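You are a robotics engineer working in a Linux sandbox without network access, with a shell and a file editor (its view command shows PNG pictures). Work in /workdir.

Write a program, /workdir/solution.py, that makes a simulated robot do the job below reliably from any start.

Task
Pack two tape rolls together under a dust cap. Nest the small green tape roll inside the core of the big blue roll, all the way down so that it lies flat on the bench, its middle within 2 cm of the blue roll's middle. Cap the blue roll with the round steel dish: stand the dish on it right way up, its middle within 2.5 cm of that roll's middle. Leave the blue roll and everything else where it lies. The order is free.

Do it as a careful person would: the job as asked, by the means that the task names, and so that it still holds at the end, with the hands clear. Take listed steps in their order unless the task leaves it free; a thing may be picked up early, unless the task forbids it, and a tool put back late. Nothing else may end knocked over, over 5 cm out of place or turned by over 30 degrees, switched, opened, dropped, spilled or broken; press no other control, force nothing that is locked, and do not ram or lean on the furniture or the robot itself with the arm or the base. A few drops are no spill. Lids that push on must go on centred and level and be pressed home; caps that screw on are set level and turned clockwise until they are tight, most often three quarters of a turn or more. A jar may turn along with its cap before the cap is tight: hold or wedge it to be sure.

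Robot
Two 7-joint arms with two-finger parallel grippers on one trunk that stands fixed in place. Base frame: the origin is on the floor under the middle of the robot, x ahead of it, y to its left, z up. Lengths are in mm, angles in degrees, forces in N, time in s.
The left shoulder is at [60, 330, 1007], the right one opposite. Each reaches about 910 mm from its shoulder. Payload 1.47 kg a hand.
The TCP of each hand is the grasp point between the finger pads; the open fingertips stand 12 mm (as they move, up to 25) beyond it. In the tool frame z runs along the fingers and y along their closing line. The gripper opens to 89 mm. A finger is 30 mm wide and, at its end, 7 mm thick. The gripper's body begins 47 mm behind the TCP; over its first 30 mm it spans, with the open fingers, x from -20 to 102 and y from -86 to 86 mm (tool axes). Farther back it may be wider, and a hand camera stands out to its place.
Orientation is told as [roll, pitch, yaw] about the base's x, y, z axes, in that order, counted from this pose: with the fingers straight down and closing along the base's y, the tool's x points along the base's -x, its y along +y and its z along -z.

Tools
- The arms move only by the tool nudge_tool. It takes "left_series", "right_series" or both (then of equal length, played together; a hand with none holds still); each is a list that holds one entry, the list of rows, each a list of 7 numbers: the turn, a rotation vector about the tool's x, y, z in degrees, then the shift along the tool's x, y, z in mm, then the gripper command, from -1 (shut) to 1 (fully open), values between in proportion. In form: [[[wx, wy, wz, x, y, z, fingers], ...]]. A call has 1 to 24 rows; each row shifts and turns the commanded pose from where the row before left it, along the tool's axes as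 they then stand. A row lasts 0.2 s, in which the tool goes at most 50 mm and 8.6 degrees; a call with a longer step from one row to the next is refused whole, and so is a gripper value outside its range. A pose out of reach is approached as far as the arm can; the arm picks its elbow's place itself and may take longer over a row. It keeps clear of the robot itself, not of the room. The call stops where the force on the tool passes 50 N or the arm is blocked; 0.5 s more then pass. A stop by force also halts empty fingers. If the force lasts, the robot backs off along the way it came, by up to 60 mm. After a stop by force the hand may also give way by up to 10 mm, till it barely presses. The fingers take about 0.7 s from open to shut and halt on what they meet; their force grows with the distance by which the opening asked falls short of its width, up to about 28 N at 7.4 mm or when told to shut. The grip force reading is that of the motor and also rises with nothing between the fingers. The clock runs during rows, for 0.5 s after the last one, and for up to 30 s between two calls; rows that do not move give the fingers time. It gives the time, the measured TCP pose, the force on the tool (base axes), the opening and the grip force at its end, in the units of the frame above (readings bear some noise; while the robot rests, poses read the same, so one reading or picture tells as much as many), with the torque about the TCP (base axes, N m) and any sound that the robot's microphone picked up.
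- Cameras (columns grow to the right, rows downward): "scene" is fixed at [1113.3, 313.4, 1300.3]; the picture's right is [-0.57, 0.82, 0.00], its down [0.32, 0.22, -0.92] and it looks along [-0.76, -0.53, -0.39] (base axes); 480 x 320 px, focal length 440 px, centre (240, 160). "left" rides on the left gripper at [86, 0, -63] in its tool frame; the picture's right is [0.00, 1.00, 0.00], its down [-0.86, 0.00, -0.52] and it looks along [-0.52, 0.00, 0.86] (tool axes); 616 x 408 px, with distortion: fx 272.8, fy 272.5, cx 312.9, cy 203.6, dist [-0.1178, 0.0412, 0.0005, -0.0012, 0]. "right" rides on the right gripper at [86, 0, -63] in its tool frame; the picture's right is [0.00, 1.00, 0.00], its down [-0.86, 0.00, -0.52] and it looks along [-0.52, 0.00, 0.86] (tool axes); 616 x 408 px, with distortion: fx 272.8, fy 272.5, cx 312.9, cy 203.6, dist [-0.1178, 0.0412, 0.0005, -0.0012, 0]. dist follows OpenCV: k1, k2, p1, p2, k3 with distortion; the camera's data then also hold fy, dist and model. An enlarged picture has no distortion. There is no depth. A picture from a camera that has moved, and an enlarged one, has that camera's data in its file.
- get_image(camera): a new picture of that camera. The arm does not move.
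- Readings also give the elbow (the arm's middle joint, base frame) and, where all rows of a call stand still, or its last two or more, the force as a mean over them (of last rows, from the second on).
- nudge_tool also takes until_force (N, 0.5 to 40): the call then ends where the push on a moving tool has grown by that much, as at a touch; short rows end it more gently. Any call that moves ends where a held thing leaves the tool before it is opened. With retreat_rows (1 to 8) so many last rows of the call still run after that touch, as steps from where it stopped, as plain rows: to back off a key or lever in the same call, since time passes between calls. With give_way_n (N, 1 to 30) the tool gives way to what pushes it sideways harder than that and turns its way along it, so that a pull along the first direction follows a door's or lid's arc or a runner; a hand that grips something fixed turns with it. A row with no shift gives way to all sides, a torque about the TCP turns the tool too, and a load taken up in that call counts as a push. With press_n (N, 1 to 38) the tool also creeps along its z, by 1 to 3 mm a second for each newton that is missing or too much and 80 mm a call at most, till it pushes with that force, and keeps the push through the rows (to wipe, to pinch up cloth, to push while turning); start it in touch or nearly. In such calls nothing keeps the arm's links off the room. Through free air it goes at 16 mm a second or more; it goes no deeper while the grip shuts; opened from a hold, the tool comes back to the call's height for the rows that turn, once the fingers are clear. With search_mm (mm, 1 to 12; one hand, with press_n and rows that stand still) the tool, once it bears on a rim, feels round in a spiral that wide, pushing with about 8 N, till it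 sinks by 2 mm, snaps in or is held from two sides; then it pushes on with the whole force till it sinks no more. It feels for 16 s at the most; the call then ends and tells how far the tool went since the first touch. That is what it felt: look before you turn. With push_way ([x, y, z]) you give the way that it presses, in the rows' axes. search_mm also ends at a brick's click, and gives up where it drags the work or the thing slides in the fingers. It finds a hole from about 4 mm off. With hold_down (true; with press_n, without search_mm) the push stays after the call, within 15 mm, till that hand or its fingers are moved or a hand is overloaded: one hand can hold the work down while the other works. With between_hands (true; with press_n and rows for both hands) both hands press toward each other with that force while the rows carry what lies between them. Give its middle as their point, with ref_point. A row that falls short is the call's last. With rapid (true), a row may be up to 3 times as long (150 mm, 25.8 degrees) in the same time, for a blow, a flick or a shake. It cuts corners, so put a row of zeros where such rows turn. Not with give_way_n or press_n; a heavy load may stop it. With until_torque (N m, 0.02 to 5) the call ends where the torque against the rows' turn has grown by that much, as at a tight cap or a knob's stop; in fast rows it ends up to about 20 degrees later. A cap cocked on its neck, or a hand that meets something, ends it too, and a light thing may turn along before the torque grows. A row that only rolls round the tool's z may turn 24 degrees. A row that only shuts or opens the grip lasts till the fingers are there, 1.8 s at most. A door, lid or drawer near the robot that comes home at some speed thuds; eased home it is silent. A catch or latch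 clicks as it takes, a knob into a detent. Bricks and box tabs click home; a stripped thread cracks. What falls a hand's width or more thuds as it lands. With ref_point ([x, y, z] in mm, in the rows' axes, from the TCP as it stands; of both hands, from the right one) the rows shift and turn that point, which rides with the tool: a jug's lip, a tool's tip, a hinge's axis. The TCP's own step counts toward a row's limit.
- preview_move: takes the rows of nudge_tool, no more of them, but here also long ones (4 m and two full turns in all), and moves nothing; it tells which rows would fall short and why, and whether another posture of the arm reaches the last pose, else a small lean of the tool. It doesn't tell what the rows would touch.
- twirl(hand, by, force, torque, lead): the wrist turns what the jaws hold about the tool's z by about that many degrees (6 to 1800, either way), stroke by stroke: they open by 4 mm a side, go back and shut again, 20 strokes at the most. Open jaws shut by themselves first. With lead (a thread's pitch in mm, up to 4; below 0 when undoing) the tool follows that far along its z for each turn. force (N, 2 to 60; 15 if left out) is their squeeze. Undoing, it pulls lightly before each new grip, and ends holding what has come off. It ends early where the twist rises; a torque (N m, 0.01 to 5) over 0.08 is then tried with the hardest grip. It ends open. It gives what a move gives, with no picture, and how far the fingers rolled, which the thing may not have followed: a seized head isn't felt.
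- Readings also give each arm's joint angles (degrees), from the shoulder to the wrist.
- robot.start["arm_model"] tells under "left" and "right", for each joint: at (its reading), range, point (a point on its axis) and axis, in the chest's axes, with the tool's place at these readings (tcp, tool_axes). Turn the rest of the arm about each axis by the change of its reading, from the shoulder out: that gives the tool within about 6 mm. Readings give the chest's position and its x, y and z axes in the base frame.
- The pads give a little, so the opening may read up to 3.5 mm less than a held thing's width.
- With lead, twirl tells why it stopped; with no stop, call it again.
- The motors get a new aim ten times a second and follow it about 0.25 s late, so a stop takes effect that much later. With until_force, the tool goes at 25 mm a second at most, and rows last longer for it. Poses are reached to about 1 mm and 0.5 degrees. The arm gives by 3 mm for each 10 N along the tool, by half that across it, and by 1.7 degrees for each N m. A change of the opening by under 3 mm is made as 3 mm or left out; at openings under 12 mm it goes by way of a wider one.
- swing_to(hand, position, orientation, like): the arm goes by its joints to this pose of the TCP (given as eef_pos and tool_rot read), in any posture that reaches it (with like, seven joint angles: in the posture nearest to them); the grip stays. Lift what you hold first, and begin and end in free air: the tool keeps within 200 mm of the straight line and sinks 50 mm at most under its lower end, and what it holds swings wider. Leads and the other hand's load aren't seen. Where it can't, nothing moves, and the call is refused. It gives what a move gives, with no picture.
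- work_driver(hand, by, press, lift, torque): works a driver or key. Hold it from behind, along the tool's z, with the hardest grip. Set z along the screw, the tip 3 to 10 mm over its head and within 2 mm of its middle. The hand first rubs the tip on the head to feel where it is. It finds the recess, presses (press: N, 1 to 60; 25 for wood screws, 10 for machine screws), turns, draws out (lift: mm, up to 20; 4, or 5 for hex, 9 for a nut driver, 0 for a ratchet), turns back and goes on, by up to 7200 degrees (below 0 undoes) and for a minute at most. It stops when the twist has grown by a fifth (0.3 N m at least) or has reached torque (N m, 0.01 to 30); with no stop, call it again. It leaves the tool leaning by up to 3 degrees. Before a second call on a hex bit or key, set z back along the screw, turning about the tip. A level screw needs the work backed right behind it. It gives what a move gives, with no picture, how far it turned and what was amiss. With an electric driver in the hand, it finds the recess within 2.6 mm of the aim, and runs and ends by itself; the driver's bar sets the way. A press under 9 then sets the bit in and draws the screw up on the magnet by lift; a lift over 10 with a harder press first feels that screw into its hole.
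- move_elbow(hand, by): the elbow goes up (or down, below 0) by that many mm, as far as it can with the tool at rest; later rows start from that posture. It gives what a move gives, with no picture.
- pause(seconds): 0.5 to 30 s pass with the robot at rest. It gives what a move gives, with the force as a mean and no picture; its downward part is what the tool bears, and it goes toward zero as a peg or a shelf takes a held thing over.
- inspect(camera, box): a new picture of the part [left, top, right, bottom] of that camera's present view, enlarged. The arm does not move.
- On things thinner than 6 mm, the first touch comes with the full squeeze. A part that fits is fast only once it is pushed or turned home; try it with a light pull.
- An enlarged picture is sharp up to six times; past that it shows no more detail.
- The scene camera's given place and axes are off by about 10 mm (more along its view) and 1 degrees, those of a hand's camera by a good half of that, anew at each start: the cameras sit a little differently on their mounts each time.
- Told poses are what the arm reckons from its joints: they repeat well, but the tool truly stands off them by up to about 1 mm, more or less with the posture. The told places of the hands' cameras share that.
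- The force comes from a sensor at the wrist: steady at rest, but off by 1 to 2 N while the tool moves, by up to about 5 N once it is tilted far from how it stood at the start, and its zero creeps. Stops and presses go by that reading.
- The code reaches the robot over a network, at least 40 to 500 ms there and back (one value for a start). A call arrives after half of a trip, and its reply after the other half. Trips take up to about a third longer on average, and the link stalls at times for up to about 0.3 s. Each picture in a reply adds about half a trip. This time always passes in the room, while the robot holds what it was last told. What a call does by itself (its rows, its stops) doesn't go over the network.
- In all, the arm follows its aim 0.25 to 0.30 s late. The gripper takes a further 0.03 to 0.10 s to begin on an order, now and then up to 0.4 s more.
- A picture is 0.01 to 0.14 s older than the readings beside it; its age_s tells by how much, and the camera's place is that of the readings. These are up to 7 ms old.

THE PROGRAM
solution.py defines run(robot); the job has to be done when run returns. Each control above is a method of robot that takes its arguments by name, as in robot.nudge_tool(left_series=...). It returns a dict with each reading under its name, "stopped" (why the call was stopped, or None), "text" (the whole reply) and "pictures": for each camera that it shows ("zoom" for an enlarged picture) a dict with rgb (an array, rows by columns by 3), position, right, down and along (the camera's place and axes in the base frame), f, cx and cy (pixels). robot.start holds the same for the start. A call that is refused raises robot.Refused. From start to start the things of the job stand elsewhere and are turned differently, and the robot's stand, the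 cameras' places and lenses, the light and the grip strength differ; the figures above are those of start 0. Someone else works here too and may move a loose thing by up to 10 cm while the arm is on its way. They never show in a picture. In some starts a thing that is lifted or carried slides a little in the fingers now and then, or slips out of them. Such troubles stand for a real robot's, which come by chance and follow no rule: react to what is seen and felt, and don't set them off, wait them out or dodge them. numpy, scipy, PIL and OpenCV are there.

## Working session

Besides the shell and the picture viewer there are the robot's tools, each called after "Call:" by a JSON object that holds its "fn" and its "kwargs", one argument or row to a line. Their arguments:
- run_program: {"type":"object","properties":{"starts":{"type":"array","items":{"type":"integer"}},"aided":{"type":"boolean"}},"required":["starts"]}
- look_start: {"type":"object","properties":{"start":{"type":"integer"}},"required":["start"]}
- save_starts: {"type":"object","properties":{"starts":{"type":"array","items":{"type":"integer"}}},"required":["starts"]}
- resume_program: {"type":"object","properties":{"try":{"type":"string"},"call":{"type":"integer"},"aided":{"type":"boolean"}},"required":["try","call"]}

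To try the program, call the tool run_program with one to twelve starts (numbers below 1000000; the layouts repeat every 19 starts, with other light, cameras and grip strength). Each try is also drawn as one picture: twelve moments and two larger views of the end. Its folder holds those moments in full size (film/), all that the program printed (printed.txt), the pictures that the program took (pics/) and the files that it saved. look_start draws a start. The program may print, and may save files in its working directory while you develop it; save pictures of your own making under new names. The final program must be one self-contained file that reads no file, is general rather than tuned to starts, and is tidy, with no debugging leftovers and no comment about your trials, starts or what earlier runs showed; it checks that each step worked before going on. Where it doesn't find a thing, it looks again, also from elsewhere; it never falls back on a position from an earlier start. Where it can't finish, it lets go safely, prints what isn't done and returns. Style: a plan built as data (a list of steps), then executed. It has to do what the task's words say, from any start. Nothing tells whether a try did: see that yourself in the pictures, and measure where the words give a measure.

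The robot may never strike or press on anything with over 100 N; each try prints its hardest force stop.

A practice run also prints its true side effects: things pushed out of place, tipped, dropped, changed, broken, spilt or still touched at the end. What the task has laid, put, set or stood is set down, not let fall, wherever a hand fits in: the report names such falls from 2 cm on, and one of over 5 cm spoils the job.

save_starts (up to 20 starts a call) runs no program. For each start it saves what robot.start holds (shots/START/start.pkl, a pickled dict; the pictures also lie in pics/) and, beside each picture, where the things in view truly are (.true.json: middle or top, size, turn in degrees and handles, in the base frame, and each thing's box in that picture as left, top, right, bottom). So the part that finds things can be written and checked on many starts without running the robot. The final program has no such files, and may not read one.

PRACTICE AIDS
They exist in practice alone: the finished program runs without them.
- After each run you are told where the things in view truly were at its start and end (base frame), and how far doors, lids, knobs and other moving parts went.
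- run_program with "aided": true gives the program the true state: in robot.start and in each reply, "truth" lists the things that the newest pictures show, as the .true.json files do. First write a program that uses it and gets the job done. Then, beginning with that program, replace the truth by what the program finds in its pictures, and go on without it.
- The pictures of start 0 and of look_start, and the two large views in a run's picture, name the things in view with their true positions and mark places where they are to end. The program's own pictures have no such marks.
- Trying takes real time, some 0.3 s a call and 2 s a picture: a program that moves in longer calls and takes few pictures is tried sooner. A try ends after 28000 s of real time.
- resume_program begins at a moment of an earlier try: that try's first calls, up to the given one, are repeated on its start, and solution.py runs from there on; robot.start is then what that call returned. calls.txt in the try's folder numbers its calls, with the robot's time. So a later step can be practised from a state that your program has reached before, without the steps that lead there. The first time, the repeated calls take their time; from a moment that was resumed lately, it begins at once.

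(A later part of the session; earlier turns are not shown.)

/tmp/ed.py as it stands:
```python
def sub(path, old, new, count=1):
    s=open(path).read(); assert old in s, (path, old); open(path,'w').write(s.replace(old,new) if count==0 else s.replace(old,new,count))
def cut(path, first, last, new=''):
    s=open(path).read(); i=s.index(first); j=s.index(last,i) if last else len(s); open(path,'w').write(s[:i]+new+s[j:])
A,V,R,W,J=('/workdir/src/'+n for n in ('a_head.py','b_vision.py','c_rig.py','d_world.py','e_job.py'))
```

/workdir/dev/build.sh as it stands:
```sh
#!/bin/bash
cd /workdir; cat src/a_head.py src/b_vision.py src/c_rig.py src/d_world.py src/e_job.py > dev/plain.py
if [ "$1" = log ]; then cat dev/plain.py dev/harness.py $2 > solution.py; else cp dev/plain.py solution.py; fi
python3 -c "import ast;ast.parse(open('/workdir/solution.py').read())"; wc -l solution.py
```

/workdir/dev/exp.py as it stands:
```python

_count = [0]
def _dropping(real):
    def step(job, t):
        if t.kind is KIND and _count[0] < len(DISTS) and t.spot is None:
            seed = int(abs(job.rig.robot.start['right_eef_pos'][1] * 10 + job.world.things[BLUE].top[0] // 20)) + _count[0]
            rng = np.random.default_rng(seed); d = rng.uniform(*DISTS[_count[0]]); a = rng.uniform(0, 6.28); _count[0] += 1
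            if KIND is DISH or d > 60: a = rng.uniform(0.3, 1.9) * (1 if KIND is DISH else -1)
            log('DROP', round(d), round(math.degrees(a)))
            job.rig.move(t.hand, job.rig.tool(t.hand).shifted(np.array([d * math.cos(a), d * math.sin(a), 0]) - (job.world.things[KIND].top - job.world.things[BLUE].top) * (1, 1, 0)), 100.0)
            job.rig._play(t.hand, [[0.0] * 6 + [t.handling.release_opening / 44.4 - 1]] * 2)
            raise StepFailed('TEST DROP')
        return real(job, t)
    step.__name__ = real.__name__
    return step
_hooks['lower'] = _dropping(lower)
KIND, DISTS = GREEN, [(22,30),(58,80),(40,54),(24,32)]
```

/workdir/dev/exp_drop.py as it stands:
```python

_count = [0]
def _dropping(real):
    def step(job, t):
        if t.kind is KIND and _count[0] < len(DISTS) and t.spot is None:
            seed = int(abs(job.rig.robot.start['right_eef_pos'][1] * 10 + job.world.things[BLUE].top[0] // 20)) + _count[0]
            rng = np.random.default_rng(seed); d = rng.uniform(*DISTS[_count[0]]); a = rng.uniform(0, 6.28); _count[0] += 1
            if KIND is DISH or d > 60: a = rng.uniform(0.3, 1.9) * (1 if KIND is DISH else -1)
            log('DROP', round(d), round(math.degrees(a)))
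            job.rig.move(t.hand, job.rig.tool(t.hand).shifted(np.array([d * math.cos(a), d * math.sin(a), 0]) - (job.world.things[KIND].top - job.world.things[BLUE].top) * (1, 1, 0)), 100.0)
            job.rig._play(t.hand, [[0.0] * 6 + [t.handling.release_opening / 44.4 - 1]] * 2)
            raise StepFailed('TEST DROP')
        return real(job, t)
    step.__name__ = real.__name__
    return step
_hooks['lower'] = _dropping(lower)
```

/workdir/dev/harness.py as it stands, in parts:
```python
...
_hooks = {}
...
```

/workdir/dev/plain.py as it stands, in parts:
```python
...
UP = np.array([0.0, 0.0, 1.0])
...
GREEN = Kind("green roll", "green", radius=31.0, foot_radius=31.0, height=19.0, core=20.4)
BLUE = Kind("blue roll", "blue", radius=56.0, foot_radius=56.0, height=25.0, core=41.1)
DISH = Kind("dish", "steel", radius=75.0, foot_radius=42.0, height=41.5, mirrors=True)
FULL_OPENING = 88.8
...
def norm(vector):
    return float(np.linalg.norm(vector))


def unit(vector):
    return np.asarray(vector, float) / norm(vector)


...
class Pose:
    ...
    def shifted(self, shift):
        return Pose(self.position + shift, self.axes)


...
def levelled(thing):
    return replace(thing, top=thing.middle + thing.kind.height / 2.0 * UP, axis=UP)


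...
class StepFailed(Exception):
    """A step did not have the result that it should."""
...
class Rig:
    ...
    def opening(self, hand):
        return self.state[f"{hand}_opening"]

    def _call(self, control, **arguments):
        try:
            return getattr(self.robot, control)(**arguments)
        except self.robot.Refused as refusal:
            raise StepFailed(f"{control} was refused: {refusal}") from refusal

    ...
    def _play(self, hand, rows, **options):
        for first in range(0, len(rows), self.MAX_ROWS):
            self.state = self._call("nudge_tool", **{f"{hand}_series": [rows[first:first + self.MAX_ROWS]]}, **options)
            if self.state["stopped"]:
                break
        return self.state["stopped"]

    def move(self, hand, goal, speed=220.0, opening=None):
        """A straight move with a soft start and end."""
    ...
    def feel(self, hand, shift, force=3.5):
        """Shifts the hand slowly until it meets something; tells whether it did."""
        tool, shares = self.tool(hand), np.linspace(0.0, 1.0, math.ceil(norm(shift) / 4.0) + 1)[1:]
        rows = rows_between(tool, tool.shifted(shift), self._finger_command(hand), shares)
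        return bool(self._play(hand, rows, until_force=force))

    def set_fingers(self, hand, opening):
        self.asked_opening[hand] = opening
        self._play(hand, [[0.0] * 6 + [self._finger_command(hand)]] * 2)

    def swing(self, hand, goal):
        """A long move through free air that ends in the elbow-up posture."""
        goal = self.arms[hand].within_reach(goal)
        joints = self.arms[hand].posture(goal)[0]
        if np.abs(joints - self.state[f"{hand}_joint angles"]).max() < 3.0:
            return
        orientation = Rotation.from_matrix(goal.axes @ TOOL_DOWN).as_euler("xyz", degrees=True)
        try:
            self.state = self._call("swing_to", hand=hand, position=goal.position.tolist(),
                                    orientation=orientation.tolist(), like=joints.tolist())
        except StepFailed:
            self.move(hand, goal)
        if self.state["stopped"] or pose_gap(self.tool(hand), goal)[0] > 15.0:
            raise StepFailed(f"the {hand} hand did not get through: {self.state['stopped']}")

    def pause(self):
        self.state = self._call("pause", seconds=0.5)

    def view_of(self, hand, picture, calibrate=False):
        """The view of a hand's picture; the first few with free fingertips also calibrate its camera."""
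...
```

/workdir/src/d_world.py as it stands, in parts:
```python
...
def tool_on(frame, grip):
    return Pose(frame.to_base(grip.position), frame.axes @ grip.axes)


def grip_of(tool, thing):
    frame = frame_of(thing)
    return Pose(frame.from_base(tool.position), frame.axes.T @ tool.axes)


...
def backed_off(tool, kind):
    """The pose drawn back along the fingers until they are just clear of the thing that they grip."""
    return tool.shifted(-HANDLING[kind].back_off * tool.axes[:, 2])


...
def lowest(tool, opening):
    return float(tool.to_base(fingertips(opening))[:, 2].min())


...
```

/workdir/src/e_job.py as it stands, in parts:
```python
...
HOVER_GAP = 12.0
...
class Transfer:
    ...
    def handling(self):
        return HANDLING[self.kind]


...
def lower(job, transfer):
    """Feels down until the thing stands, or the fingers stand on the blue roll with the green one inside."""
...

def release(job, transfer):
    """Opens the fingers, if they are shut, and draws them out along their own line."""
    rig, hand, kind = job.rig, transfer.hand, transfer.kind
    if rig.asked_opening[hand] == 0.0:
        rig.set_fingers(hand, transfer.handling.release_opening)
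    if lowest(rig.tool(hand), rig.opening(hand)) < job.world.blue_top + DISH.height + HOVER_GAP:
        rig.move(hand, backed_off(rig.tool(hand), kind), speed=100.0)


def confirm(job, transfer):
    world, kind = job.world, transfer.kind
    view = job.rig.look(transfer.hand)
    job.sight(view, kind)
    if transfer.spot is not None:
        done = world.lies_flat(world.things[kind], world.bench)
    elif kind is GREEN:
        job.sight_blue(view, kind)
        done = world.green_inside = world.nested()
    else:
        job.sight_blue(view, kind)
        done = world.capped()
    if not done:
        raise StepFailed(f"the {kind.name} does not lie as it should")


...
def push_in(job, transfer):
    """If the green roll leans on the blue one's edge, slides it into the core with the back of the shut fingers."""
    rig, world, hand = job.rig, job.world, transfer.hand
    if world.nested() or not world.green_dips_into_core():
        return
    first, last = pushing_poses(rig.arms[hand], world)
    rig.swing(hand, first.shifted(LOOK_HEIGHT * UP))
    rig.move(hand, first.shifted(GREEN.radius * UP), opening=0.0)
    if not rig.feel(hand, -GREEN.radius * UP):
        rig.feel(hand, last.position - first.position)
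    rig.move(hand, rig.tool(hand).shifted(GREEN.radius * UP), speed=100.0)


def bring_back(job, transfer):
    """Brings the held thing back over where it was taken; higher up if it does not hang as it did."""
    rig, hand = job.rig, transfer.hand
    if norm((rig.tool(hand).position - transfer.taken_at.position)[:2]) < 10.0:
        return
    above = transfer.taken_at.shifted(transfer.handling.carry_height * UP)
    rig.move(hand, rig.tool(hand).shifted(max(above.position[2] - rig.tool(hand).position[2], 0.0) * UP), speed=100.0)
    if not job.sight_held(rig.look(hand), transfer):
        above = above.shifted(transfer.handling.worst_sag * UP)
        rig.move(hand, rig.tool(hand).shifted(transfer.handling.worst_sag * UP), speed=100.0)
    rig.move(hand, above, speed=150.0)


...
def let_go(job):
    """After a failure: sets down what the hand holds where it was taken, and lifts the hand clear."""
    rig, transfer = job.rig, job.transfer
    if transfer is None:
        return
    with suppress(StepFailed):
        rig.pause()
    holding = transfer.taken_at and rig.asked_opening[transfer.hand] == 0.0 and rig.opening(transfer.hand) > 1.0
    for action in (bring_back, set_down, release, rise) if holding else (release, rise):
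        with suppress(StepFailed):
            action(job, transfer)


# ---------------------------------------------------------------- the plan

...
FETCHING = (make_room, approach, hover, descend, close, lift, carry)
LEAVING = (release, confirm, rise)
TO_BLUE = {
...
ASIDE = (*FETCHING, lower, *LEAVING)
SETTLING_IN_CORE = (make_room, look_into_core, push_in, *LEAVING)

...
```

```bash
cd /workdir && grep -v "pic " runs/023_start44/out.txt | cut -c1-230 | sed -n '/DROP/,$p' | head -75
```

```text
DROP 26 107
   27 nudge t 24.8 r [522.7, 57.2, 927.4] [0, 0, -30] F [-0.4, 0.3, -0.2] o 61.6 27.6 s[593,388,881] b[531,31,872] g[523,56,907] 
   28 nudge t 25.9 r [522.5, 57.4, 927.7] [0, 0, -30] F [-0.5, 0.4, 0.2] o 71.5 0.0 s[593,388,881] b[531,31,872] g[523,57,894] 
   = cpu 0.0 bench 860.7 | s [-1.5  1.5  0.5] t0 s0.81 | b [-0.6  1.5  1.2] t0 s0.57 | g [  6.8 -24.9  13.7] t1 s0.86
!!! Setback: TEST DROP.
> let_go
   30 nudge t 28.8 r [522.7, 57.0, 927.1] [0, 0, -30] F [-0.2, 0.3, 0.2] o 0.0 22.4 s[593,388,881] b[531,31,872] g[524,57,894] 
   32 nudge t 30.1 r [522.9, 57.4, 939.5] [0, 0, -30] F [-0.7, 0.4, 0.0] o 0.0 22.2 s[593,388,881] b[531,31,872] g[524,57,894] 
   33 nudge t 32.5 r [558.5, -114.7, 938.7] [0, 0, -30] F [-0.2, 0.4, 0.1] o 0.0 22.4 s[593,388,881] b[531,31,872] g[524,57,894] 
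   34 nudge t 35.9 r [558.1, -114.1, 885.7] [0, 0, -30] F [-0.1, 0.1, 0.6] o 0.0 22.0 s[593,388,881] b[531,31,872] g[524,57,894] 
   35 nudge t 37.5 r [558.0, -113.9, 885.4] [0, 0, -30] F [-0.5, 0.3, 0.0] o 72.0 0.0 s[593,388,881] b[531,31,872] g[524,57,894] 
   36 nudge t 38.7 r [558.6, -113.9, 912.8] [0, 0, -30] F [-0.6, 0.4, 0.2] o 72.0 0.1 s[593,388,881] b[531,31,872] g[524,57,894] 
   37 nudge t 40.1 r [558.5, -113.3, 1027.7] [0, 0, -30] F [-0.4, 0.3, 0.0] o 72.0 0.0 s[593,388,881] b[531,31,872] g[524,57,894] 
   = cpu 0.2 bench 860.7 | s [-1.5  1.5  0.5] t0 s0.81 | b [-0.6  1.5  1.2] t0 s0.57 | g [-1.1  0.  12.9] t1 s0.00
> survey
   41 swing t 47.9 r [379.6, -480.3, 1129.8] [0, 0, -55] F [-0.3, 0.4, 0.2] o 72.0 0.1 s[593,388,881] b[531,31,872] g[524,57,894] 
   42 swing t 50.5 l [470.5, 90.9, 1129.9] [0, 0, 5] F [0.2, 0.0, 0.3] o 88.8 0.0 s[593,388,881] b[531,31,872] g[524,57,894] 
   = cpu 6.2 bench 860.7 | s [1.7 3.8 0.5] t0 s1.00 | b [-0.6  1.5  1.2] t0 s0.57 | g [0.6 0.6 1.2] t0 s0.81
> make_room left green roll
   = cpu 0.0 bench 860.7 | s [1.7 3.8 0.5] t0 s1.00 | b [-0.6  1.5  1.2] t0 s0.57 | g [0.6 0.6 1.2] t0 s0.81
> approach left green roll
   44 swing t 53.8 l [524.8, 57.7, 1044.7] [0, 0, 30] F [0.0, -0.2, 0.1] o 88.8 0.1 s[593,388,881] b[531,31,872] g[524,57,894] 
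   45 nudge t 55.0 l [524.7, 57.5, 1044.7] [0, 0, 30] F [0.1, -0.1, 0.2] o 80.0 0.1 s[593,388,881] b[531,31,872] g[524,57,894] 
   = cpu 0.4 bench 860.7 | s [1.7 3.8 0.5] t0 s1.00 | b [-0.6  1.5  1.2] t0 s0.57 | g [0.4 0.  1.2] t0 s0.85 {'left': array([-8.5, -3.8,  3.2]), 'right': array([-5.2, -0.8,  0. ])} (np.float64(0.2), 0.0)
> hover left green roll
   47 nudge t 56.9 l [524.7, 57.3, 942.1] [0, 0, 30] F [0.1, 0.0, 0.4] o 80.0 0.0 s[593,388,881] b[531,31,872] g[524,57,894] 
   = cpu 0.1 bench 860.7 | s [1.7 3.8 0.5] t0 s1.00 | b [-0.6  1.5  1.2] t0 s0.57 | g [0.3 0.2 1.2] t0 s0.90
> descend left green roll
   49 nudge t 59.0 l [523.1, 56.9, 914.3] [0, 0, 30] F [0.0, 0.0, 0.2] o 80.0 0.0 s[593,388,881] b[531,31,872] g[524,57,894] 
   = cpu 0.1 bench 860.7 | s [1.7 3.8 0.5] t0 s1.00 | b [-0.6  1.5  1.2] t0 s0.57 | g [-0.   0.3  1.2] t0 s0.92
> close left green roll
   51 nudge t 60.5 l [523.6, 57.4, 914.8] [0, 0, 30] F [0.0, -0.3, 0.2] o 61.6 28.0 s[593,388,881] b[531,31,872] g[523,58,895] 
   = cpu 0.0 bench 860.7 | s [1.7 3.8 0.5] t0 s1.00 | b [-0.6  1.5  1.2] t0 s0.57 | g [ 1.  -0.7  0.2] t0 s0.92
> lift left green roll
   52 nudge t 61.5 l [523.8, 57.3, 926.5] [0, 0, 30] F [0.0, 0.1, -0.3] o 61.6 27.5 s[593,388,881] b[531,31,872] g[524,58,906] 
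   = cpu 0.1 bench 860.7 | s [1.7 3.8 0.5] t0 s1.00 | b [-0.6  1.5  1.2] t0 s0.57 | g [ 1.1 -0.3 -0.1] t1 s0.83
> carry left green roll
   54 nudge t 62.6 l [530.2, 31.9, 927.9] [0, 0, 30] F [0.1, -0.1, -0.1] o 61.6 28.3 s[593,388,881] b[531,31,872] g[530,32,908] 
   = cpu 0.1 bench 860.7 | s [1.7 3.8 0.5] t0 s1.00 | b [-0.6  1.5  1.2] t0 s0.57 | g [ 0.4 -0.   0.6] t0 s0.85
> align left green roll
   = cpu 0.1 bench 860.7 | s [1.7 3.8 0.5] t0 s1.00 | b [0.7 0.  1.2] t0 s0.61 | g [ 1.4 -0.   0.6] t0 s0.85
> lower left green roll
DROP 75 -35
   57 nudge t 64.7 l [592.5, -12.2, 927.2] [0, 0, 30] F [0.0, -0.2, -0.1] o 61.6 27.9 s[593,388,881] b[531,31,872] g[592,-12,907] 
   58 nudge t 65.8 l [592.6, -12.2, 927.5] [0, 0, 30] F [0.0, -0.4, 0.3] o 71.5 0.0 s[593,388,881] b[531,31,872] g[596,-19,882]/27 
   = cpu 0.0 bench 860.7 | s [1.7 3.8 0.5] t0 s1.00 | b [0.7 0.  1.2] t0 s0.61 | g [-65.6  51.   25.6] t0 s0.85
!!! Setback: TEST DROP.
> let_go
   60 nudge t 68.4 l [592.1, -11.8, 952.2] [0, 0, 30] F [-0.2, -0.1, 0.0] o 0.0 22.8 s[593,388,881] b[531,31,872] g[596,-19,882]/27 
   62 nudge t 70.0 l [592.4, -11.7, 963.9] [0, 0, 30] F [-0.1, 0.0, -0.1] o 0.0 22.8 s[593,388,881] b[531,31,872] g[596,-19,882]/27 
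   63 nudge t 72.3 l [524.3, 57.1, 964.0] [0, 0, 30] F [0.1, -0.1, 0.0] o 0.0 22.4 s[593,388,881] b[531,31,872] g[596,-19,882]/27 
   64 nudge t 76.5 l [524.5, 56.4, 901.5] [0, 0, 30] F [-0.2, 0.2, 0.8] o 0.0 22.3 s[593,388,881] b[532,31,872] g[596,-19,882]/26 ["stopped in row 18 (left hand): TOUCH; the commanded pose now lies on the row's line, as 
   65 nudge t 78.1 l [523.9, 56.5, 901.3] [0, 0, 30] F [0.0, -0.1, -0.9] o 72.5 0.1 s[593,388,881] b[523,56,878]/1 g[597,-17,869] 
   66 nudge t 79.3 l [524.4, 56.4, 928.6] [0, 0, 30] F [0.1, -0.3, -0.9] o 72.5 0.0 s[593,388,881] b[524,56,905]/1 g[597,-17,869] 
   67 nudge t 80.7 l [524.2, 56.4, 1028.1] [0, 0, 30] F [-0.2, -0.3, -1.2] o 72.5 0.1 s[593,388,881] b[524,56,1005]/1 g[597,-17,869] 
   = cpu 0.6 bench 860.7 | s [1.7 3.8 0.5] t0 s1.00 | b [   7.7  -25.  -131.8] t0 s0.61 | g [-4.6  5.2 62.9] t0 s0.00
> survey
   71 swing t 85.0 l [470.6, 89.7, 1130.3] [0, 0, 5] F [-0.1, 0.0, -1.1] o 72.5 0.0 s[593,388,881] b[470,89,1107]/1 g[597,-17,869] 
   73 swing t 87.0 l [379.6, 480.3, 1129.7] [0, 0, 55] F [-0.5, 0.0, -0.9] o 72.5 0.0 s[593,388,881] b[379,479,1107]/1 g[597,-17,869] 
   74 swing t 89.6 r [470.5, -90.9, 1129.9] [0, 0, -5] F [-0.6, 0.1, 0.4] o 72.0 0.0 s[593,388,881] b[380,479,1106]/1 g[597,-17,869] 
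   76 swing t 92.2 r [380.8, -479.0, 1130.0] [0, 0, -55] F [-0.4, 0.1, 0.0] o 72.0 0.1 s[593,388,881] b[380,479,1107]/1 g[597,-17,869] 
   77 swing t 94.0 l [469.6, 400.9, 1130.2] [0, 0, 40] F [-0.1, -0.2, -0.8] o 72.5 0.0 s[593,388,881] b[469,400,1107]/1 g[597,-17,869] 
   79 swing t 95.4 l [379.2, 481.2, 1129.7] [0, 0, 55] F [0.0, -0.2, -0.8] o 72.5 0.0 s[593,388,881] b[379,480,1106]/1 g[597,-17,869] 
   80 swing t 97.3 r [469.6, -401.5, 1130.1] [0, 0, -40] F [-0.4, 0.2, 0.2] o 72.0 0.1 s[593,388,881] b[379,480,1107]/1 g[597,-17,869] 
   82 swing t 99.2 r [380.8, -479.3, 1130.2] [0, 0, -55] F [-0.4, -0.1, 0.1] o 72.0 0.1 s[593,388,881] b[379,480,1107]/1 g[597,-17,869] 
   83 swing t 100.9 l [569.2, 250.3, 1130.1] [0, 0, 20] F [-0.3, -0.2, -0.7] o 72.5 0.2 s[593,388,881] b[568,250,1107]/1 g[597,-17,869] 
   85 swing t 103.4 l [380.9, 480.0, 1130.3] [0, 0, 55] F [-0.2, -0.3, -0.6] o 72.5 0.0 s[593,388,881] b[380,479,1107]/1 g[597,-17,869] 
   86 swing t 104.8 r [571.1, -247.9, 1130.4] [0, 0, -20] F [-0.6, 0.4, 0.5] o 72.0 0.2 s[593,388,881] b[380,479,1106]/1 g[597,-17,869] 
   = cpu 3.4 bench 860.7 | s [1.7 3.8 0.5] t0 s1.00 | b [ 151.7 -448.  -232.8] t0 s0.61 | g [2.  1.  1.2] t0 s0.46
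!!! Setback: not found: blue roll.
> let_go
   = cpu 0.0 bench 860.7 | s [1.7 3.8 0.5] t0 s1.00 | b [ 151.7 -448.  -232.8] t0 s0.61 | g [2.  1.  1.2] t0 s0.46
> survey
   91 swing t 107.4 r [380.1, -479.5, 1130.0] [0, 0, -55] F [0.0, 0.2, 0.1] o 72.0 0.1 s[593,388,881] b[381,479,1107]/1 g[597,-17,869] 
   92 swing t 110.0 l [470.0, 90.4, 1130.5] [0, 0, 5] F [-0.2, 0.0, -0.8] o 72.5 0.0 s[593,388,881] b[469,90,1107]/1 g[597,-17,869] 
```

```bash
cd /workdir && grep -v "pic " runs/023_start46/out.txt | cut -c1-200 | sed -n '/DROP/,$p' | head -34; echo ......; grep -A1 "DROP\|release\|^> close" runs/023_start47/out.txt | cut -c1-170; grep -A3 "DROP" runs/023_start45/out.txt | cut -c1-170
```

```text
DROP 29 259
   27 nudge t 27.3 r [439.8, -99.7, 927.2] [0, 0, -30] F [0.1, 0.0, -0.3] o 60.5 28.0 s[509,141,881] b[446,-71,872] g[440,-100,907] 
   28 nudge t 28.5 r [439.7, -99.6, 927.2] [0, 0, -30] F [0.1, 0.0, 0.0] o 72.4 0.1 s[509,141,881] b[446,-71,872] g[440,-100,894] 
   = cpu 0.0 bench 860.4 | s [3.3 3.1 0.1] t0 s1.00 | b [-0.8  0.1  0.9] t0 s0.68 | g [ 5.  29.9 13. ] t0 s0.83
!!! Setback: TEST DROP.
> let_go
   30 nudge t 31.1 r [440.0, -99.7, 928.3] [0, 0, -30] F [-0.3, -0.2, 2.6] o 0.0 23.0 s[509,141,881] b[446,-71,872] g[450,-82,894] 
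   32 nudge t 32.4 r [439.1, -100.3, 939.2] [0, 0, -30] F [0.1, 0.2, 0.0] o 0.0 22.6 s[509,141,881] b[446,-71,872] g[447,-71,869] 
   33 nudge t 35.0 r [538.1, -252.0, 939.0] [0, 0, -30] F [-0.1, -0.2, -0.1] o 0.0 22.8 s[509,141,881] b[446,-71,872] g[447,-71,869] 
   34 nudge t 38.3 r [537.7, -252.2, 884.6] [0, 0, -30] F [-0.2, -0.1, 0.5] o 0.0 22.7 s[509,141,881] b[446,-71,872] g[447,-71,869] 
   35 nudge t 39.9 r [537.9, -252.3, 884.8] [0, 0, -30] F [0.0, -0.1, 0.2] o 72.0 0.1 s[509,141,881] b[446,-71,872] g[447,-71,869] 
   36 nudge t 41.1 r [537.6, -252.1, 911.4] [0, 0, -30] F [0.0, 0.1, -0.1] o 72.0 0.0 s[509,141,881] b[446,-71,872] g[447,-71,869] 
   37 nudge t 42.5 r [537.2, -251.9, 1028.3] [0, 0, -30] F [0.0, 0.1, -0.2] o 72.0 0.0 s[509,141,881] b[446,-71,872] g[447,-71,869] 
   = cpu 0.2 bench 860.4 | s [3.3 3.1 0.1] t0 s1.00 | b [-0.8  0.1  0.9] t0 s0.68 | g [ -6.7 -29.   39. ] t0 s0.00
> survey
   41 swing t 47.5 r [379.4, -480.1, 1129.8] [0, 0, -55] F [-0.1, 0.0, 0.0] o 72.0 0.0 s[509,141,881] b[446,-71,872] g[447,-71,869] 
   42 swing t 49.5 l [469.8, 89.2, 1130.5] [0, 0, 5] F [0.1, 0.1, 0.1] o 88.7 0.0 s[509,141,881] b[446,-71,872] g[447,-71,869] 
   = cpu 3.8 bench 860.4 | s [3.3 3.1 0.1] t0 s1.00 | b [-0.8  0.1  0.9] t0 s0.68 | g [-4.1 16.5 25.9] t0 s0.79
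> make_room left green roll
   = cpu 0.0 bench 860.4 | s [3.3 3.1 0.1] t0 s1.00 | b [-0.8  0.1  0.9] t0 s0.68 | g [-4.1 16.5 25.9] t0 s0.79
> approach left green roll
   44 swing t 52.2 l [442.9, -54.9, 1044.1] [0, 0, 15] F [-0.2, 0.0, 0.0] o 88.7 0.0 s[509,141,881] b[446,-71,872] g[447,-71,869] 
   45 nudge t 53.4 l [442.9, -54.8, 1044.2] [0, 0, 15] F [-0.1, 0.1, 0.2] o 79.9 0.2 s[509,141,881] b[446,-71,872] g[447,-71,869] 
   = cpu 0.7 bench 860.4 | s [3.3 3.1 0.1] t0 s1.00 | b [-0.8  0.1  0.9] t0 s0.68 | g [0.6 2.5 0.9] t0 s0.82 {'left': array([ 6.5,  0.5, -1.8]), 'right': array([-6.5, -5.5, 14.8])} None
!!! Setback: the left hand has no grasp on the green roll.
> let_go
   = cpu 0.0 bench 860.4 | s [3.3 3.1 0.1] t0 s1.00 | b [-0.8  0.1  0.9] t0 s0.68 | g [0.6 2.5 0.9] t0 s0.82
> survey
   = cpu 0.8 bench 860.4 | s [3.  3.5 0.1] t0 s0.78 | b [-0.8  0.1  0.9] t0 s0.68 | g [0.5 2.6 0.9] t0 s0.82
> make_room left dish
   = cpu 0.0 bench 860.4 | s [3.  3.5 0.1] t0 s0.78 | b [-0.8  0.1  0.9] t0 s0.68 | g [0.5 2.6 0.9] t0 s0.82
> approach left dish
   51 swing t 58.6 l [494.0, 77.3, 1026.9] [20, 0, -15] F [0.0, 0.0, 0.1] o 79.9 0.1 s[509,141,881] b[446,-71,872] g[447,-71,869] 
   52 nudge t 60.0 l [493.9, 77.0, 1026.9] [20, 0, -15] F [0.0, 0.1, 0.2] o 28.4 0.0 s[509,141,881] b[446,-71,872] g[447,-71,869] 
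......
> close left green roll
   13 nudge t 24.6 l [666.1, 177.2, 889.1] [0, 0, 45] F [-0.2, -0.2, 0.2] o 62.1 27.7 s[625,463,881] b[525,291,872] g[666,177,869] 
--
DROP 29 33
   27 nudge t 35.3 l [549.8, 307.9, 926.9] [0, 0, 45] F [-0.3, -0.2, -0.4] o 62.1 27.4 s[625,463,881] b[525,291,872] g[549,308,907] 
--
!!! Setback: TEST DROP.
> let_go
--
> close left green roll
   47 nudge t 60.4 l [553.8, 302.5, 914.4] [0, 0, 75] F [-0.3, -0.2, 0.4] o 62.1 27.9 s[625,463,881] b[526,290,872] g[554,302,895] 
--
DROP 59 141
   55 nudge t 66.5 l [480.2, 327.6, 927.3] [0, 0, 75] F [-0.1, -0.2, 0.0] o 62.1 27.9 s[625,463,881] b[526,290,872] g[480,327,907] 
--
!!! Setback: TEST DROP.
> let_go
--
> close left green roll
   76 nudge t 96.9 l [461.1, 336.2, 889.9] [0, 0, 180] F [-0.2, -0.1, 0.1] o 61.3 27.2 s[625,463,881] b[542,286,872] g[461,337,870] 
--
DROP 40 141
   88 nudge t 108.1 l [509.0, 312.1, 927.6] [0, 0, 90] F [-0.1, -0.4, -0.5] o 61.3 28.1 s[625,463,881] b[542,286,872] g[509,313,907] 
--
!!! Setback: TEST DROP.
> let_go
--
> close left green roll
   117 nudge t 154.2 l [508.3, 308.8, 914.6] [0, 0, 60] F [-0.1, -0.3, 0.2] o 62.1 28.2 s[625,463,881] b[542,286,872] g[508,308,895]/1 
--
DROP 29 225
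   125 nudge t 159.8 l [520.6, 266.4, 927.1] [0, 0, 60] F [0.0, 0.0, 0.1] o 62.1 27.8 s[625,463,881] b[542,286,872] g[521,266,907]/1 
--
!!! Setback: TEST DROP.
> let_go
--
> close left green roll
   146 nudge t 187.8 l [550.6, 246.8, 914.3] [0, 0, 45] F [0.1, -0.5, 0.0] o 59.9 27.4 s[625,463,881] b[540,285,872] g[550,246,895] 
--
> release left green roll
   156 nudge t 196.9 l [541.0, 285.6, 906.1] [0, 0, 45] F [-0.1, -0.7, 0.4] o 72.1 0.1 s[625,463,881] b[540,285,872] g[537,288,869] 
--
> close left dish
   167 nudge t 210.5 l [566.0, 498.2, 896.4] [-20, 0, 60] F [-0.7, -1.3, 0.1] o 6.5 27.8 s[626,464,881] b[540,285,872] g[537,288,869] 
--
> release left dish
   185 nudge t 225.0 l [479.0, 320.3, 921.1] [-20, 0, 60] F [-0.2, -0.5, -0.3] o 24.0 0.0 s[539,286,906] b[540,286,872] g[537,288,869] 
DROP 25 25
   36 nudge t 45.2 r [621.4, 22.9, 927.7] [0, 0, -30] F [-0.1, -0.1, -0.5] o 61.5 27.9 s[505,292,881] b[600,12,872] g[621,23,908] 
   37 nudge t 47.3 r [621.4, 22.8, 927.8] [0, 0, -30] F [-0.2, -0.1, 0.1] o 72.4 0.1 s[505,292,881] b[600,12,872] g[598,12,869] 
   = cpu 0.0 bench 860.7 | s [1.8 2.3 0.4] t0 s1.00 | b [ 0.3 -0.2  1.2] t0 s0.68 | g [ 3.5 -0.9 39.3] t1 s0.86
!!! Setback: TEST DROP.
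> let_go
   39 nudge t 50.2 r [621.5, 22.7, 926.9] [0, 0, -30] F [-0.1, -0.2, 0.1] o 0.0 22.7 s[505,292,881] b[600,12,872] g[598,12,869] 
   40 pic right
```

```bash
cd /workdir && grep -l "push_in" runs/*/out.txt; for f in $(grep -l "push_in" runs/*/out.txt); do grep -B3 -A12 "> push_in" $f | grep -v "pic " | cut -c1-190; done; grep -v "pic " runs/023_start47/out.txt | sed -n '/DROP 59/,/> survey/p' | cut -c1-170
```

```text
runs/023_start45/out.txt
   52 nudge t 73.8 l [631.5, 29.0, 1015.7] [0, 0, 2] F [-0.1, 0.0, 0.0] o 88.7 0.2 s[505,292,881] b[600,12,872] g[598,12,869] 
   = cpu 0.1 bench 860.7 | s [1.8 2.3 0.4] t0 s1.00 | b [0.4 1.1 1.2] t0 s1.00 | g [0.3 1.1 1.2] t0 s0.93
> push_in left green roll
   = cpu 0.0 bench 860.7 | s [1.8 2.3 0.4] t0 s1.00 | b [0.4 1.1 1.2] t0 s1.00 | g [0.3 1.1 1.2] t0 s0.93
> release left green roll
   = cpu 0.0 bench 860.7 | s [1.8 2.3 0.4] t0 s1.00 | b [0.4 1.1 1.2] t0 s1.00 | g [0.3 1.1 1.2] t0 s0.93
> confirm left green roll
   = cpu 0.1 bench 860.7 | s [1.8 2.3 0.4] t0 s1.00 | b [0.4 1.1 1.2] t0 s1.00 | g [0.3 1.2 1.2] t0 s0.90
> rise left green roll
   55 nudge t 75.5 l [631.4, 29.0, 1022.5] [0, 0, 2] F [0.0, -0.4, -0.3] o 88.7 0.1 s[505,292,881] b[600,12,872] g[598,12,869] 
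   = cpu 0.0 bench 860.7 | s [1.8 2.3 0.4] t0 s1.00 | b [0.4 1.1 1.2] t0 s1.00 | g [0.3 1.2 1.2] t0 s0.90
> make_room right dish
   56 swing t 78.3 l [381.0, 479.3, 1130.4] [0, 0, 55] F [-0.2, 0.0, 0.2] o 88.7 0.1 s[505,292,881] b[600,12,872] g[598,12,869] 
   = cpu 0.0 bench 860.7 | s [1.8 2.3 0.4] t0 s1.00 | b [0.4 1.1 1.2] t0 s1.00 | g [0.3 1.2 1.2] t0 s0.90
DROP 59 141
   55 nudge t 66.5 l [480.2, 327.6, 927.3] [0, 0, 75] F [-0.1, -0.2, 0.0] o 62.1 27.9 s[625,463,881] b[526,290,872] g[480,327,907] 
   56 nudge t 67.7 l [480.3, 327.4, 927.3] [0, 0, 75] F [-0.3, -0.2, 0.3] o 72.1 0.1 s[625,463,881] b[526,290,872] g[464,332,884]/32 
   = cpu 0.0 bench 860.3 | s [1.  3.1 0.1] t0 s0.64 | b [0.3 0.5 0.8] t0 s0.65 | g [ 61.7 -41.9  22.8] t1 s0.88
!!! Setback: TEST DROP.
> let_go
   58 nudge t 70.5 l [480.4, 327.8, 951.8] [0, 0, 75] F [-0.2, -0.1, 0.4] o 0.0 22.8 s[625,463,881] b[526,290,872] g[464,332,884]/32 
   60 nudge t 72.0 l [480.3, 327.5, 963.5] [0, 0, 75] F [-0.3, -0.1, 0.1] o 0.0 22.6 s[625,463,881] b[526,290,872] g[464,332,884]/32 
   61 nudge t 73.6 l [554.4, 301.9, 962.8] [0, 0, 75] F [-0.1, -0.2, 0.3] o 0.0 22.6 s[625,463,881] b[526,290,872] g[464,332,884]/32 
   62 nudge t 77.4 l [554.5, 302.7, 909.4] [0, 0, 75] F [0.1, -0.4, 0.8] o 0.0 23.4 s[625,463,881] b[526,290,872] g[464,332,884]/32 ["stopped in row 16 (left hand): TOUCH
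   63 nudge t 79.1 l [553.8, 302.6, 909.0] [0, 0, 75] F [-0.1, -0.4, 0.5] o 72.1 0.1 s[625,463,881] b[542,286,872] g[462,335,869] 
   64 nudge t 80.4 l [553.9, 302.5, 936.4] [0, 0, 75] F [0.0, 0.0, 0.3] o 72.1 0.0 s[625,463,881] b[542,286,872] g[462,335,869] 
   65 nudge t 81.9 l [553.9, 302.3, 1028.3] [0, 0, 75] F [-0.2, -0.3, 0.0] o 72.1 0.0 s[625,463,881] b[542,286,872] g[462,335,869] 
   = cpu 0.3 bench 860.3 | s [1.  3.1 0.1] t0 s0.64 | b [-15.7   4.5   0.8] t0 s0.65 | g [19.  -7.2 62.6] t1 s0.00
> survey
```

```bash
cd /workdir && cat runs/*/out.txt | grep -o " o [0-2]\.[0-9] " | sort | uniq -c; cat > /tmp/e5.py <<'EOF'
exec(open('/tmp/ed.py').read())
sub(R,'''    def pause(self):
        self.state = self._call("pause", seconds=0.5)

''','')
sub(R,'''    def swing(self, hand, goal):''','''    def grips_something(self, hand):
        """Lets shut fingers come to rest, and tells whether something is between them."""
        if self.asked_opening[hand] > 0.0:
            return False
        self.set_fingers(hand, 0.0)
        return self.opening(hand) > 0.5

    def swing(self, hand, goal):''')
cut(J,'def release(job','def confirm(','''def release(job, transfer):
    job.rig.set_fingers(transfer.hand, transfer.handling.release_opening)


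def withdraw(job, transfer):
    """Draws the fingers out along their own line, if they are down among the things."""
    rig, hand = job.rig, transfer.hand
    if lowest(rig.tool(hand), rig.opening(hand)) < job.world.blue_top + DISH.height + HOVER_GAP:
        rig.move(hand, backed_off(rig.tool(hand), transfer.kind), speed=100.0)


''')
sub(J,'''    rig.move(hand, rig.tool(hand).shifted(GREEN.radius * UP), speed=100.0)
''','''    rig.move(hand, rig.tool(hand).shifted(2.0 * GREEN.radius * UP), speed=100.0)
    rig.set_fingers(hand, FULL_OPENING)
''')
sub(J,'''    if norm((rig.tool(hand).position - transfer.taken_at.position)[:2]) < 10.0:''','''    if transfer.taken_at is None or norm((rig.tool(hand).position - transfer.taken_at.position)[:2]) < 10.0:''')
cut(J,'''    rig, transfer = job.rig, job.transfer
    if transfer is None''','# ---------------------------------------------------------------- the plan','''    transfer = job.transfer
    if transfer is None:
        return
    for action in (bring_back, set_down, release):
        with suppress(StepFailed):
            if job.rig.grips_something(transfer.hand):
                action(job, transfer)
    for action in (withdraw, rise):
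        with suppress(StepFailed):
            action(job, transfer)


''')
sub(J,'LEAVING = (release, confirm, rise)','LEAVING = (release, withdraw, confirm, rise)')
sub(J,'push_in, *LEAVING)','push_in, confirm, rise)')
sub('/workdir/dev/exp_drop.py','''            raise StepFailed('TEST DROP')''','''            job.rig._play(t.hand, [[0.0] * 6 + [-1.0]])
            raise StepFailed('TEST DROP')''')
EOF
python3 /tmp/e5.py
cat > dev/exp_lean.py <<'EOF'

_count = [0]
def _leaning(job, t):
    if t.kind is GREEN and _count[0] < 1:
        _count[0] += 1
        rig, w = job.rig, job.world
        tool = rig.tool(t.hand); blue = w.things[BLUE]
        out = unit(tool.axes[:, 0] * (1, 1, 0)) * SIGN
        grip = grip_of(tool, levelled(w.things[GREEN]))
        lean = Rotation.from_rotvec(np.radians(ANGLE) * np.cross(out, UP)).as_matrix()
        foot = blue.top + OFFSET * out + 22 * UP
        rig.move(t.hand, tool_on(Pose(foot, lean), grip), 60.0)
        rig.feel(t.hand, -45 * UP)
        rig.set_fingers(t.hand, 70.0)
        raise StepFailed('TEST LEAN')
    return lower(job, t)
_leaning.__name__ = 'lower'
_hooks['lower'] = _leaning
EOF
(cat dev/exp_lean.py; echo "SIGN, ANGLE, OFFSET = 1, 28.0, 19.0") > dev/exp.py; dev/build.sh log dev/exp.py
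```

```text
     45  o 0.0 
      3  o 2.7 
      3  o 2.8 
1431 solution.py
```

Call:
{"fn": "run_program", "kwargs": {
  "starts": [44,46],
  "aided": true
}}

```text
start 44: the program ran to its end; ended at 216 s after 179 calls; force stops 0; side effects: masking tape was pushed out of place; masking tape is still touched; insulating tape is still touched; picture: runs/024_start44/film.png
truly, at the start (base frame, mm): insulating tape middle [559.0, -114.0, 869.0], turned 25.0 degrees; bench front top [620.0, 175.0, 860.0], turned -90.0 degrees; parts dish middle [593.0, 388.0, 881.0], turned -70.0 degrees; masking tape middle [531.0, 31.0, 872.0], turned -90.0 degrees; insulating tape middle [660.0, -133.0, 869.0], turned -90.0 degrees
truly, at the end (base frame, mm): insulating tape middle [379.0, -482.0, 1113.0], turned -1.0 degrees; bench front top [620.0, 175.0, 860.0], turned -90.0 degrees; parts dish middle [593.0, 388.0, 881.0], turned -70.0 degrees; masking tape middle [388.0, -495.0, 1104.0], turned -118.0 degrees
truly, parts that move: transmitter switch turns from -12 (shut) to 12 (open) degrees: -12 at the start, -12 to -12 on the way, -12 at the end; aileron trim knob turns from -90 (shut) to 90 (open) degrees: -0 at the start, -0 to -0 on the way, -0 at the end; flap lever turns from -25 (shut) to 25 (open) degrees: -25 at the start, -25 to -25 on the way, -25 at the end; aileron stick turns from 0 (shut) to 25 (open) degrees: 0 at the start, 0 to 0 on the way, 0 at the end; tester switch turns from -12 (shut) to 12 (open) degrees: -12 at the start, -12 to -12 on the way, -12 at the end; servo horn turns from -62 (shut) to 62 (open) degrees: 20 at the start, 20 to 20 on the way, 20 at the end; tester knob turns from -120 (shut)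 to 120 (open) degrees: -0 at the start, -0 to -0 on the way, -0 at the end
Setback: TEST LEAN.
Setback: not found: blue roll, green roll.
Setback: not found: blue roll, green roll.
Setback: not found: blue roll, green roll.
Setback: not found: blue roll, green roll.
Setback: not found: blue roll, green roll.
Setback: not found: blue roll, green roll.
Setback: not found: blue roll, green roll.
Not done: the green roll is not nested in the blue roll.
Not done: the dish does not cap the blue roll.

start 46: the program ran to its end; ended at 239 s after 198 calls; force stops 0; side effects: masking tape was pushed out of place; masking tape is still touched; picture: runs/024_start46/film.png
truly, at the start (base frame, mm): insulating tape middle [538.0, -252.0, 869.0], turned 103.0 degrees; bench front top [520.0, 175.0, 860.0], turned -90.0 degrees; parts dish middle [509.0, 141.0, 881.0], turned -64.0 degrees; masking tape middle [446.0, -71.0, 872.0], turned -90.0 degrees; insulating tape middle [452.0, -300.0, 869.0], turned -90.0 degrees
truly, at the end (base frame, mm): insulating tape middle [445.0, -71.0, 869.0], turned 108.0 degrees; bench front top [520.0, 175.0, 860.0], turned -90.0 degrees; parts dish middle [509.0, 141.0, 881.0], turned -64.0 degrees; masking tape middle [390.0, -493.0, 1102.0], turned -118.0 degrees; insulating tape middle [452.0, -300.0, 869.0], turned -90.0 degrees; battery plug middle [716.0, 376.0, 894.0], turned -90.0 degrees; servo horn middle [719.0, -361.0, 901.0], turned to 20.0 degrees (shut -62.0, open 62.0); flight battery middle [716.0, 412.0, 876.0], turned -90.0 degrees; test servo lead middle [714.0, -431.0, 861.0]; black test servo middle [715.0, -350.0, 879.0], turned -90.0 degrees; vice jaw middle [400.0, -880.0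, 930.0], slid to 0.0 (shut 0.0, open 80.0)
truly, parts that move: aileron trim knob turns from -90 (shut) to 90 (open) degrees: -0 at the start, -0 to -0 on the way, -0 at the end; servo horn turns from -62 (shut) to 62 (open) degrees: 20 at the start, 20 to 20 on the way, 20 at the end; transmitter switch turns from -12 (shut) to 12 (open) degrees: -12 at the start, -12 to -12 on the way, -12 at the end; aileron stick turns from 0 (shut) to 25 (open) degrees: 0 at the start, 0 to 0 on the way, 0 at the end; flap lever turns from -25 (shut) to 25 (open) degrees: -25 at the start, -25 to -25 on the way, -25 at the end; tester switch turns from -12 (shut) to 12 (open) degrees: -12 at the start, -12 to -12 on the way, -12 at the end; tester knob turns from -120 (shut) to 120 (open) degrees: -0 at the start, -0 to -0 on the way, -0 at the end; vice jaw slides from 0 (shut) to 80 (open) mm: 0 at the start, 0 to 0 on the way, 0 at the end
Setback: the move was stopped: stopped in row 6 (right hand): the held
Setback: TEST LEAN.
Setback: not found: blue roll.
Setback: not found: blue roll.
Setback: not found: blue roll.
Setback: not found: blue roll.
Setback: not found: blue roll.
Setback: not found: blue roll.
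Setback: not found: blue roll.
Not done: the dish does not cap the blue roll.
```

```bash
cd /workdir && for s in 44 46; do grep -v "pic " runs/024_start$s/out.txt | cut -c1-190 | grep -B6 -A9 "TEST LEAN"; echo; done
```

```text
   = cpu 0.1 bench 860.9 | s [-1.4  1.5  0.7] t0 s0.83 | b [-1.2  1.5  1.4] t0 s0.58 | g [-0.   1.1  0.1] t1 s0.88
> lower right green roll
   27 nudge t 24.8 r [525.5, 34.4, 934.9] [0, 28, -30] F [-0.3, 0.3, -0.2] o 61.6 27.8 s[593,388,881] b[531,31,872] g[518,38,917]/28 
   28 nudge t 27.4 r [526.3, 34.0, 903.2] [0, 28, -30] F [0.1, 0.0, 0.7] o 61.6 28.0 s[593,388,881] b[526,33,872] g[519,38,885]/28 ["stopped in row 10 (right hand): TOUCH; the commanded pose
   29 nudge t 28.6 r [525.3, 34.4, 903.0] [0, 28, -30] F [-0.2, 0.1, -1.2] o 72.0 0.0 s[593,388,881] b[527,33,874]/1 g[519,37,888]/28 
   = cpu 0.0 bench 860.9 | s [-1.4  1.5  0.7] t0 s0.83 | b [ 2.8 -0.5 -0.6] t0 s0.58 | g [11.  -3.9 19.1] t1 s0.88
!!! Setback: TEST LEAN.
> let_go
   30 nudge t 29.8 r [536.4, 28.4, 927.0] [0, 28, -30] F [-0.1, -0.2, -1.1] o 72.0 0.1 s[593,388,881] b[538,27,898]/1 g[530,31,912]/28 
   31 nudge t 31.1 r [536.0, 28.7, 1033.6] [0, 28, -30] F [-0.1, 0.5, -1.8] o 72.0 0.0 s[593,388,881] b[538,27,1005]/2 g[530,32,1019]/28 
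   = cpu 0.0 bench 860.9 | s [-1.4  1.5  0.7] t0 s0.83 | b [  -8.2    5.5 -131.6] t0 s0.58 | g [  -0.     1.1 -111.9] t1 s0.88
> survey
   35 swing t 41.3 r [381.1, -479.4, 1130.1] [0, 0, -55] F [-0.4, -0.1, -1.2] o 71.5 0.0 s[593,388,881] b[389,-492,1105]/30 g[381,-480,1113] 
   36 swing t 43.3 l [470.2, 89.6, 1130.0] [0, 0, 5] F [0.0, 0.0, 0.2] o 88.8 0.1 s[593,388,881] b[389,-492,1105]/30 g[380,-480,1113] 
   38 swing t 46.0 l [379.2, 480.3, 1130.2] [0, 0, 55] F [0.0, 0.1, 0.1] o 88.8 0.1 s[593,388,881] b[389,-492,1106]/30 g[381,-480,1114] 
   39 swing t 48.6 r [470.0, -91.0, 1129.6] [0, 0, -5] F [-0.2, 0.5, -1.5] o 71.5 0.1 s[593,388,881] b[485,-93,1105]/29 g[471,-92,1113] 

   = cpu 0.1 bench 860.2 | s [ 3.3  3.1 -0. ] t0 s1.00 | b [-0.6 -0.   0.7] t0 s0.68 | g [-0.7 -0.   0.1] t0 s0.83
> lower right green roll
   46 nudge t 46.3 r [441.2, -68.1, 933.3] [0, 28, -30] F [-0.1, 0.1, -0.8] o 60.8 27.9 s[509,141,881] b[446,-71,872] g[434,-64,916]/28 
   47 nudge t 48.9 r [440.1, -67.8, 903.4] [0, 28, -30] F [0.3, 0.2, 0.1] o 60.8 27.8 s[509,141,881] b[442,-69,872] g[433,-64,886]/28 ["stopped in row 10 (right hand): TOUCH; the commanded p
   48 nudge t 50.1 r [440.0, -67.8, 903.1] [0, 28, -30] F [-0.2, 0.3, -1.1] o 70.0 0.1 s[509,141,881] b[442,-69,873]/1 g[443,-70,869] 
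   = cpu 0.0 bench 860.2 | s [ 3.3  3.1 -0. ] t0 s1.00 | b [ 3.4 -2.  -0.3] t0 s0.68 | g [ 2.3 -1.  38.1] t0 s0.83
!!! Setback: TEST LEAN.
> let_go
   49 nudge t 51.3 r [451.8, -74.6, 927.0] [0, 28, -30] F [0.0, 0.4, -1.3] o 70.0 0.0 s[509,141,881] b[454,-76,897]/1 g[445,-71,869] 
   50 nudge t 52.7 r [451.5, -74.9, 1033.9] [0, 28, -30] F [-0.1, 0.0, -1.4] o 70.0 0.0 s[509,141,881] b[454,-76,1003]/2 g[445,-71,869] 
   = cpu 0.0 bench 860.2 | s [ 3.3  3.1 -0. ] t0 s1.00 | b [  -8.6    5.  -130.3] t0 s0.68 | g [ 0.3 -0.  38.1] t0 s0.83
> survey
   54 swing t 60.9 r [380.4, -479.6, 1129.4] [0, 0, -55] F [0.1, 0.1, -1.0] o 70.0 0.0 s[509,141,881] b[390,-494,1104]/30 g[445,-71,869] 
   55 swing t 63.5 l [470.1, 90.9, 1130.0] [0, 0, 5] F [-0.1, 0.2, 0.1] o 88.7 0.0 s[509,141,881] b[390,-494,1104]/30 g[445,-71,869] 
   57 swing t 65.7 l [379.5, 481.3, 1130.6] [0, 0, 55] F [-0.2, 0.1, 0.2] o 88.7 0.1 s[509,141,881] b[390,-494,1104]/30 g[445,-71,869] 
   58 swing t 68.3 r [469.8, -91.3, 1130.3] [0, 0, -5] F [-0.1, 0.2, -0.9] o 70.0 0.1 s[509,141,881] b[487,-93,1104]/30 g[445,-71,869] 
```

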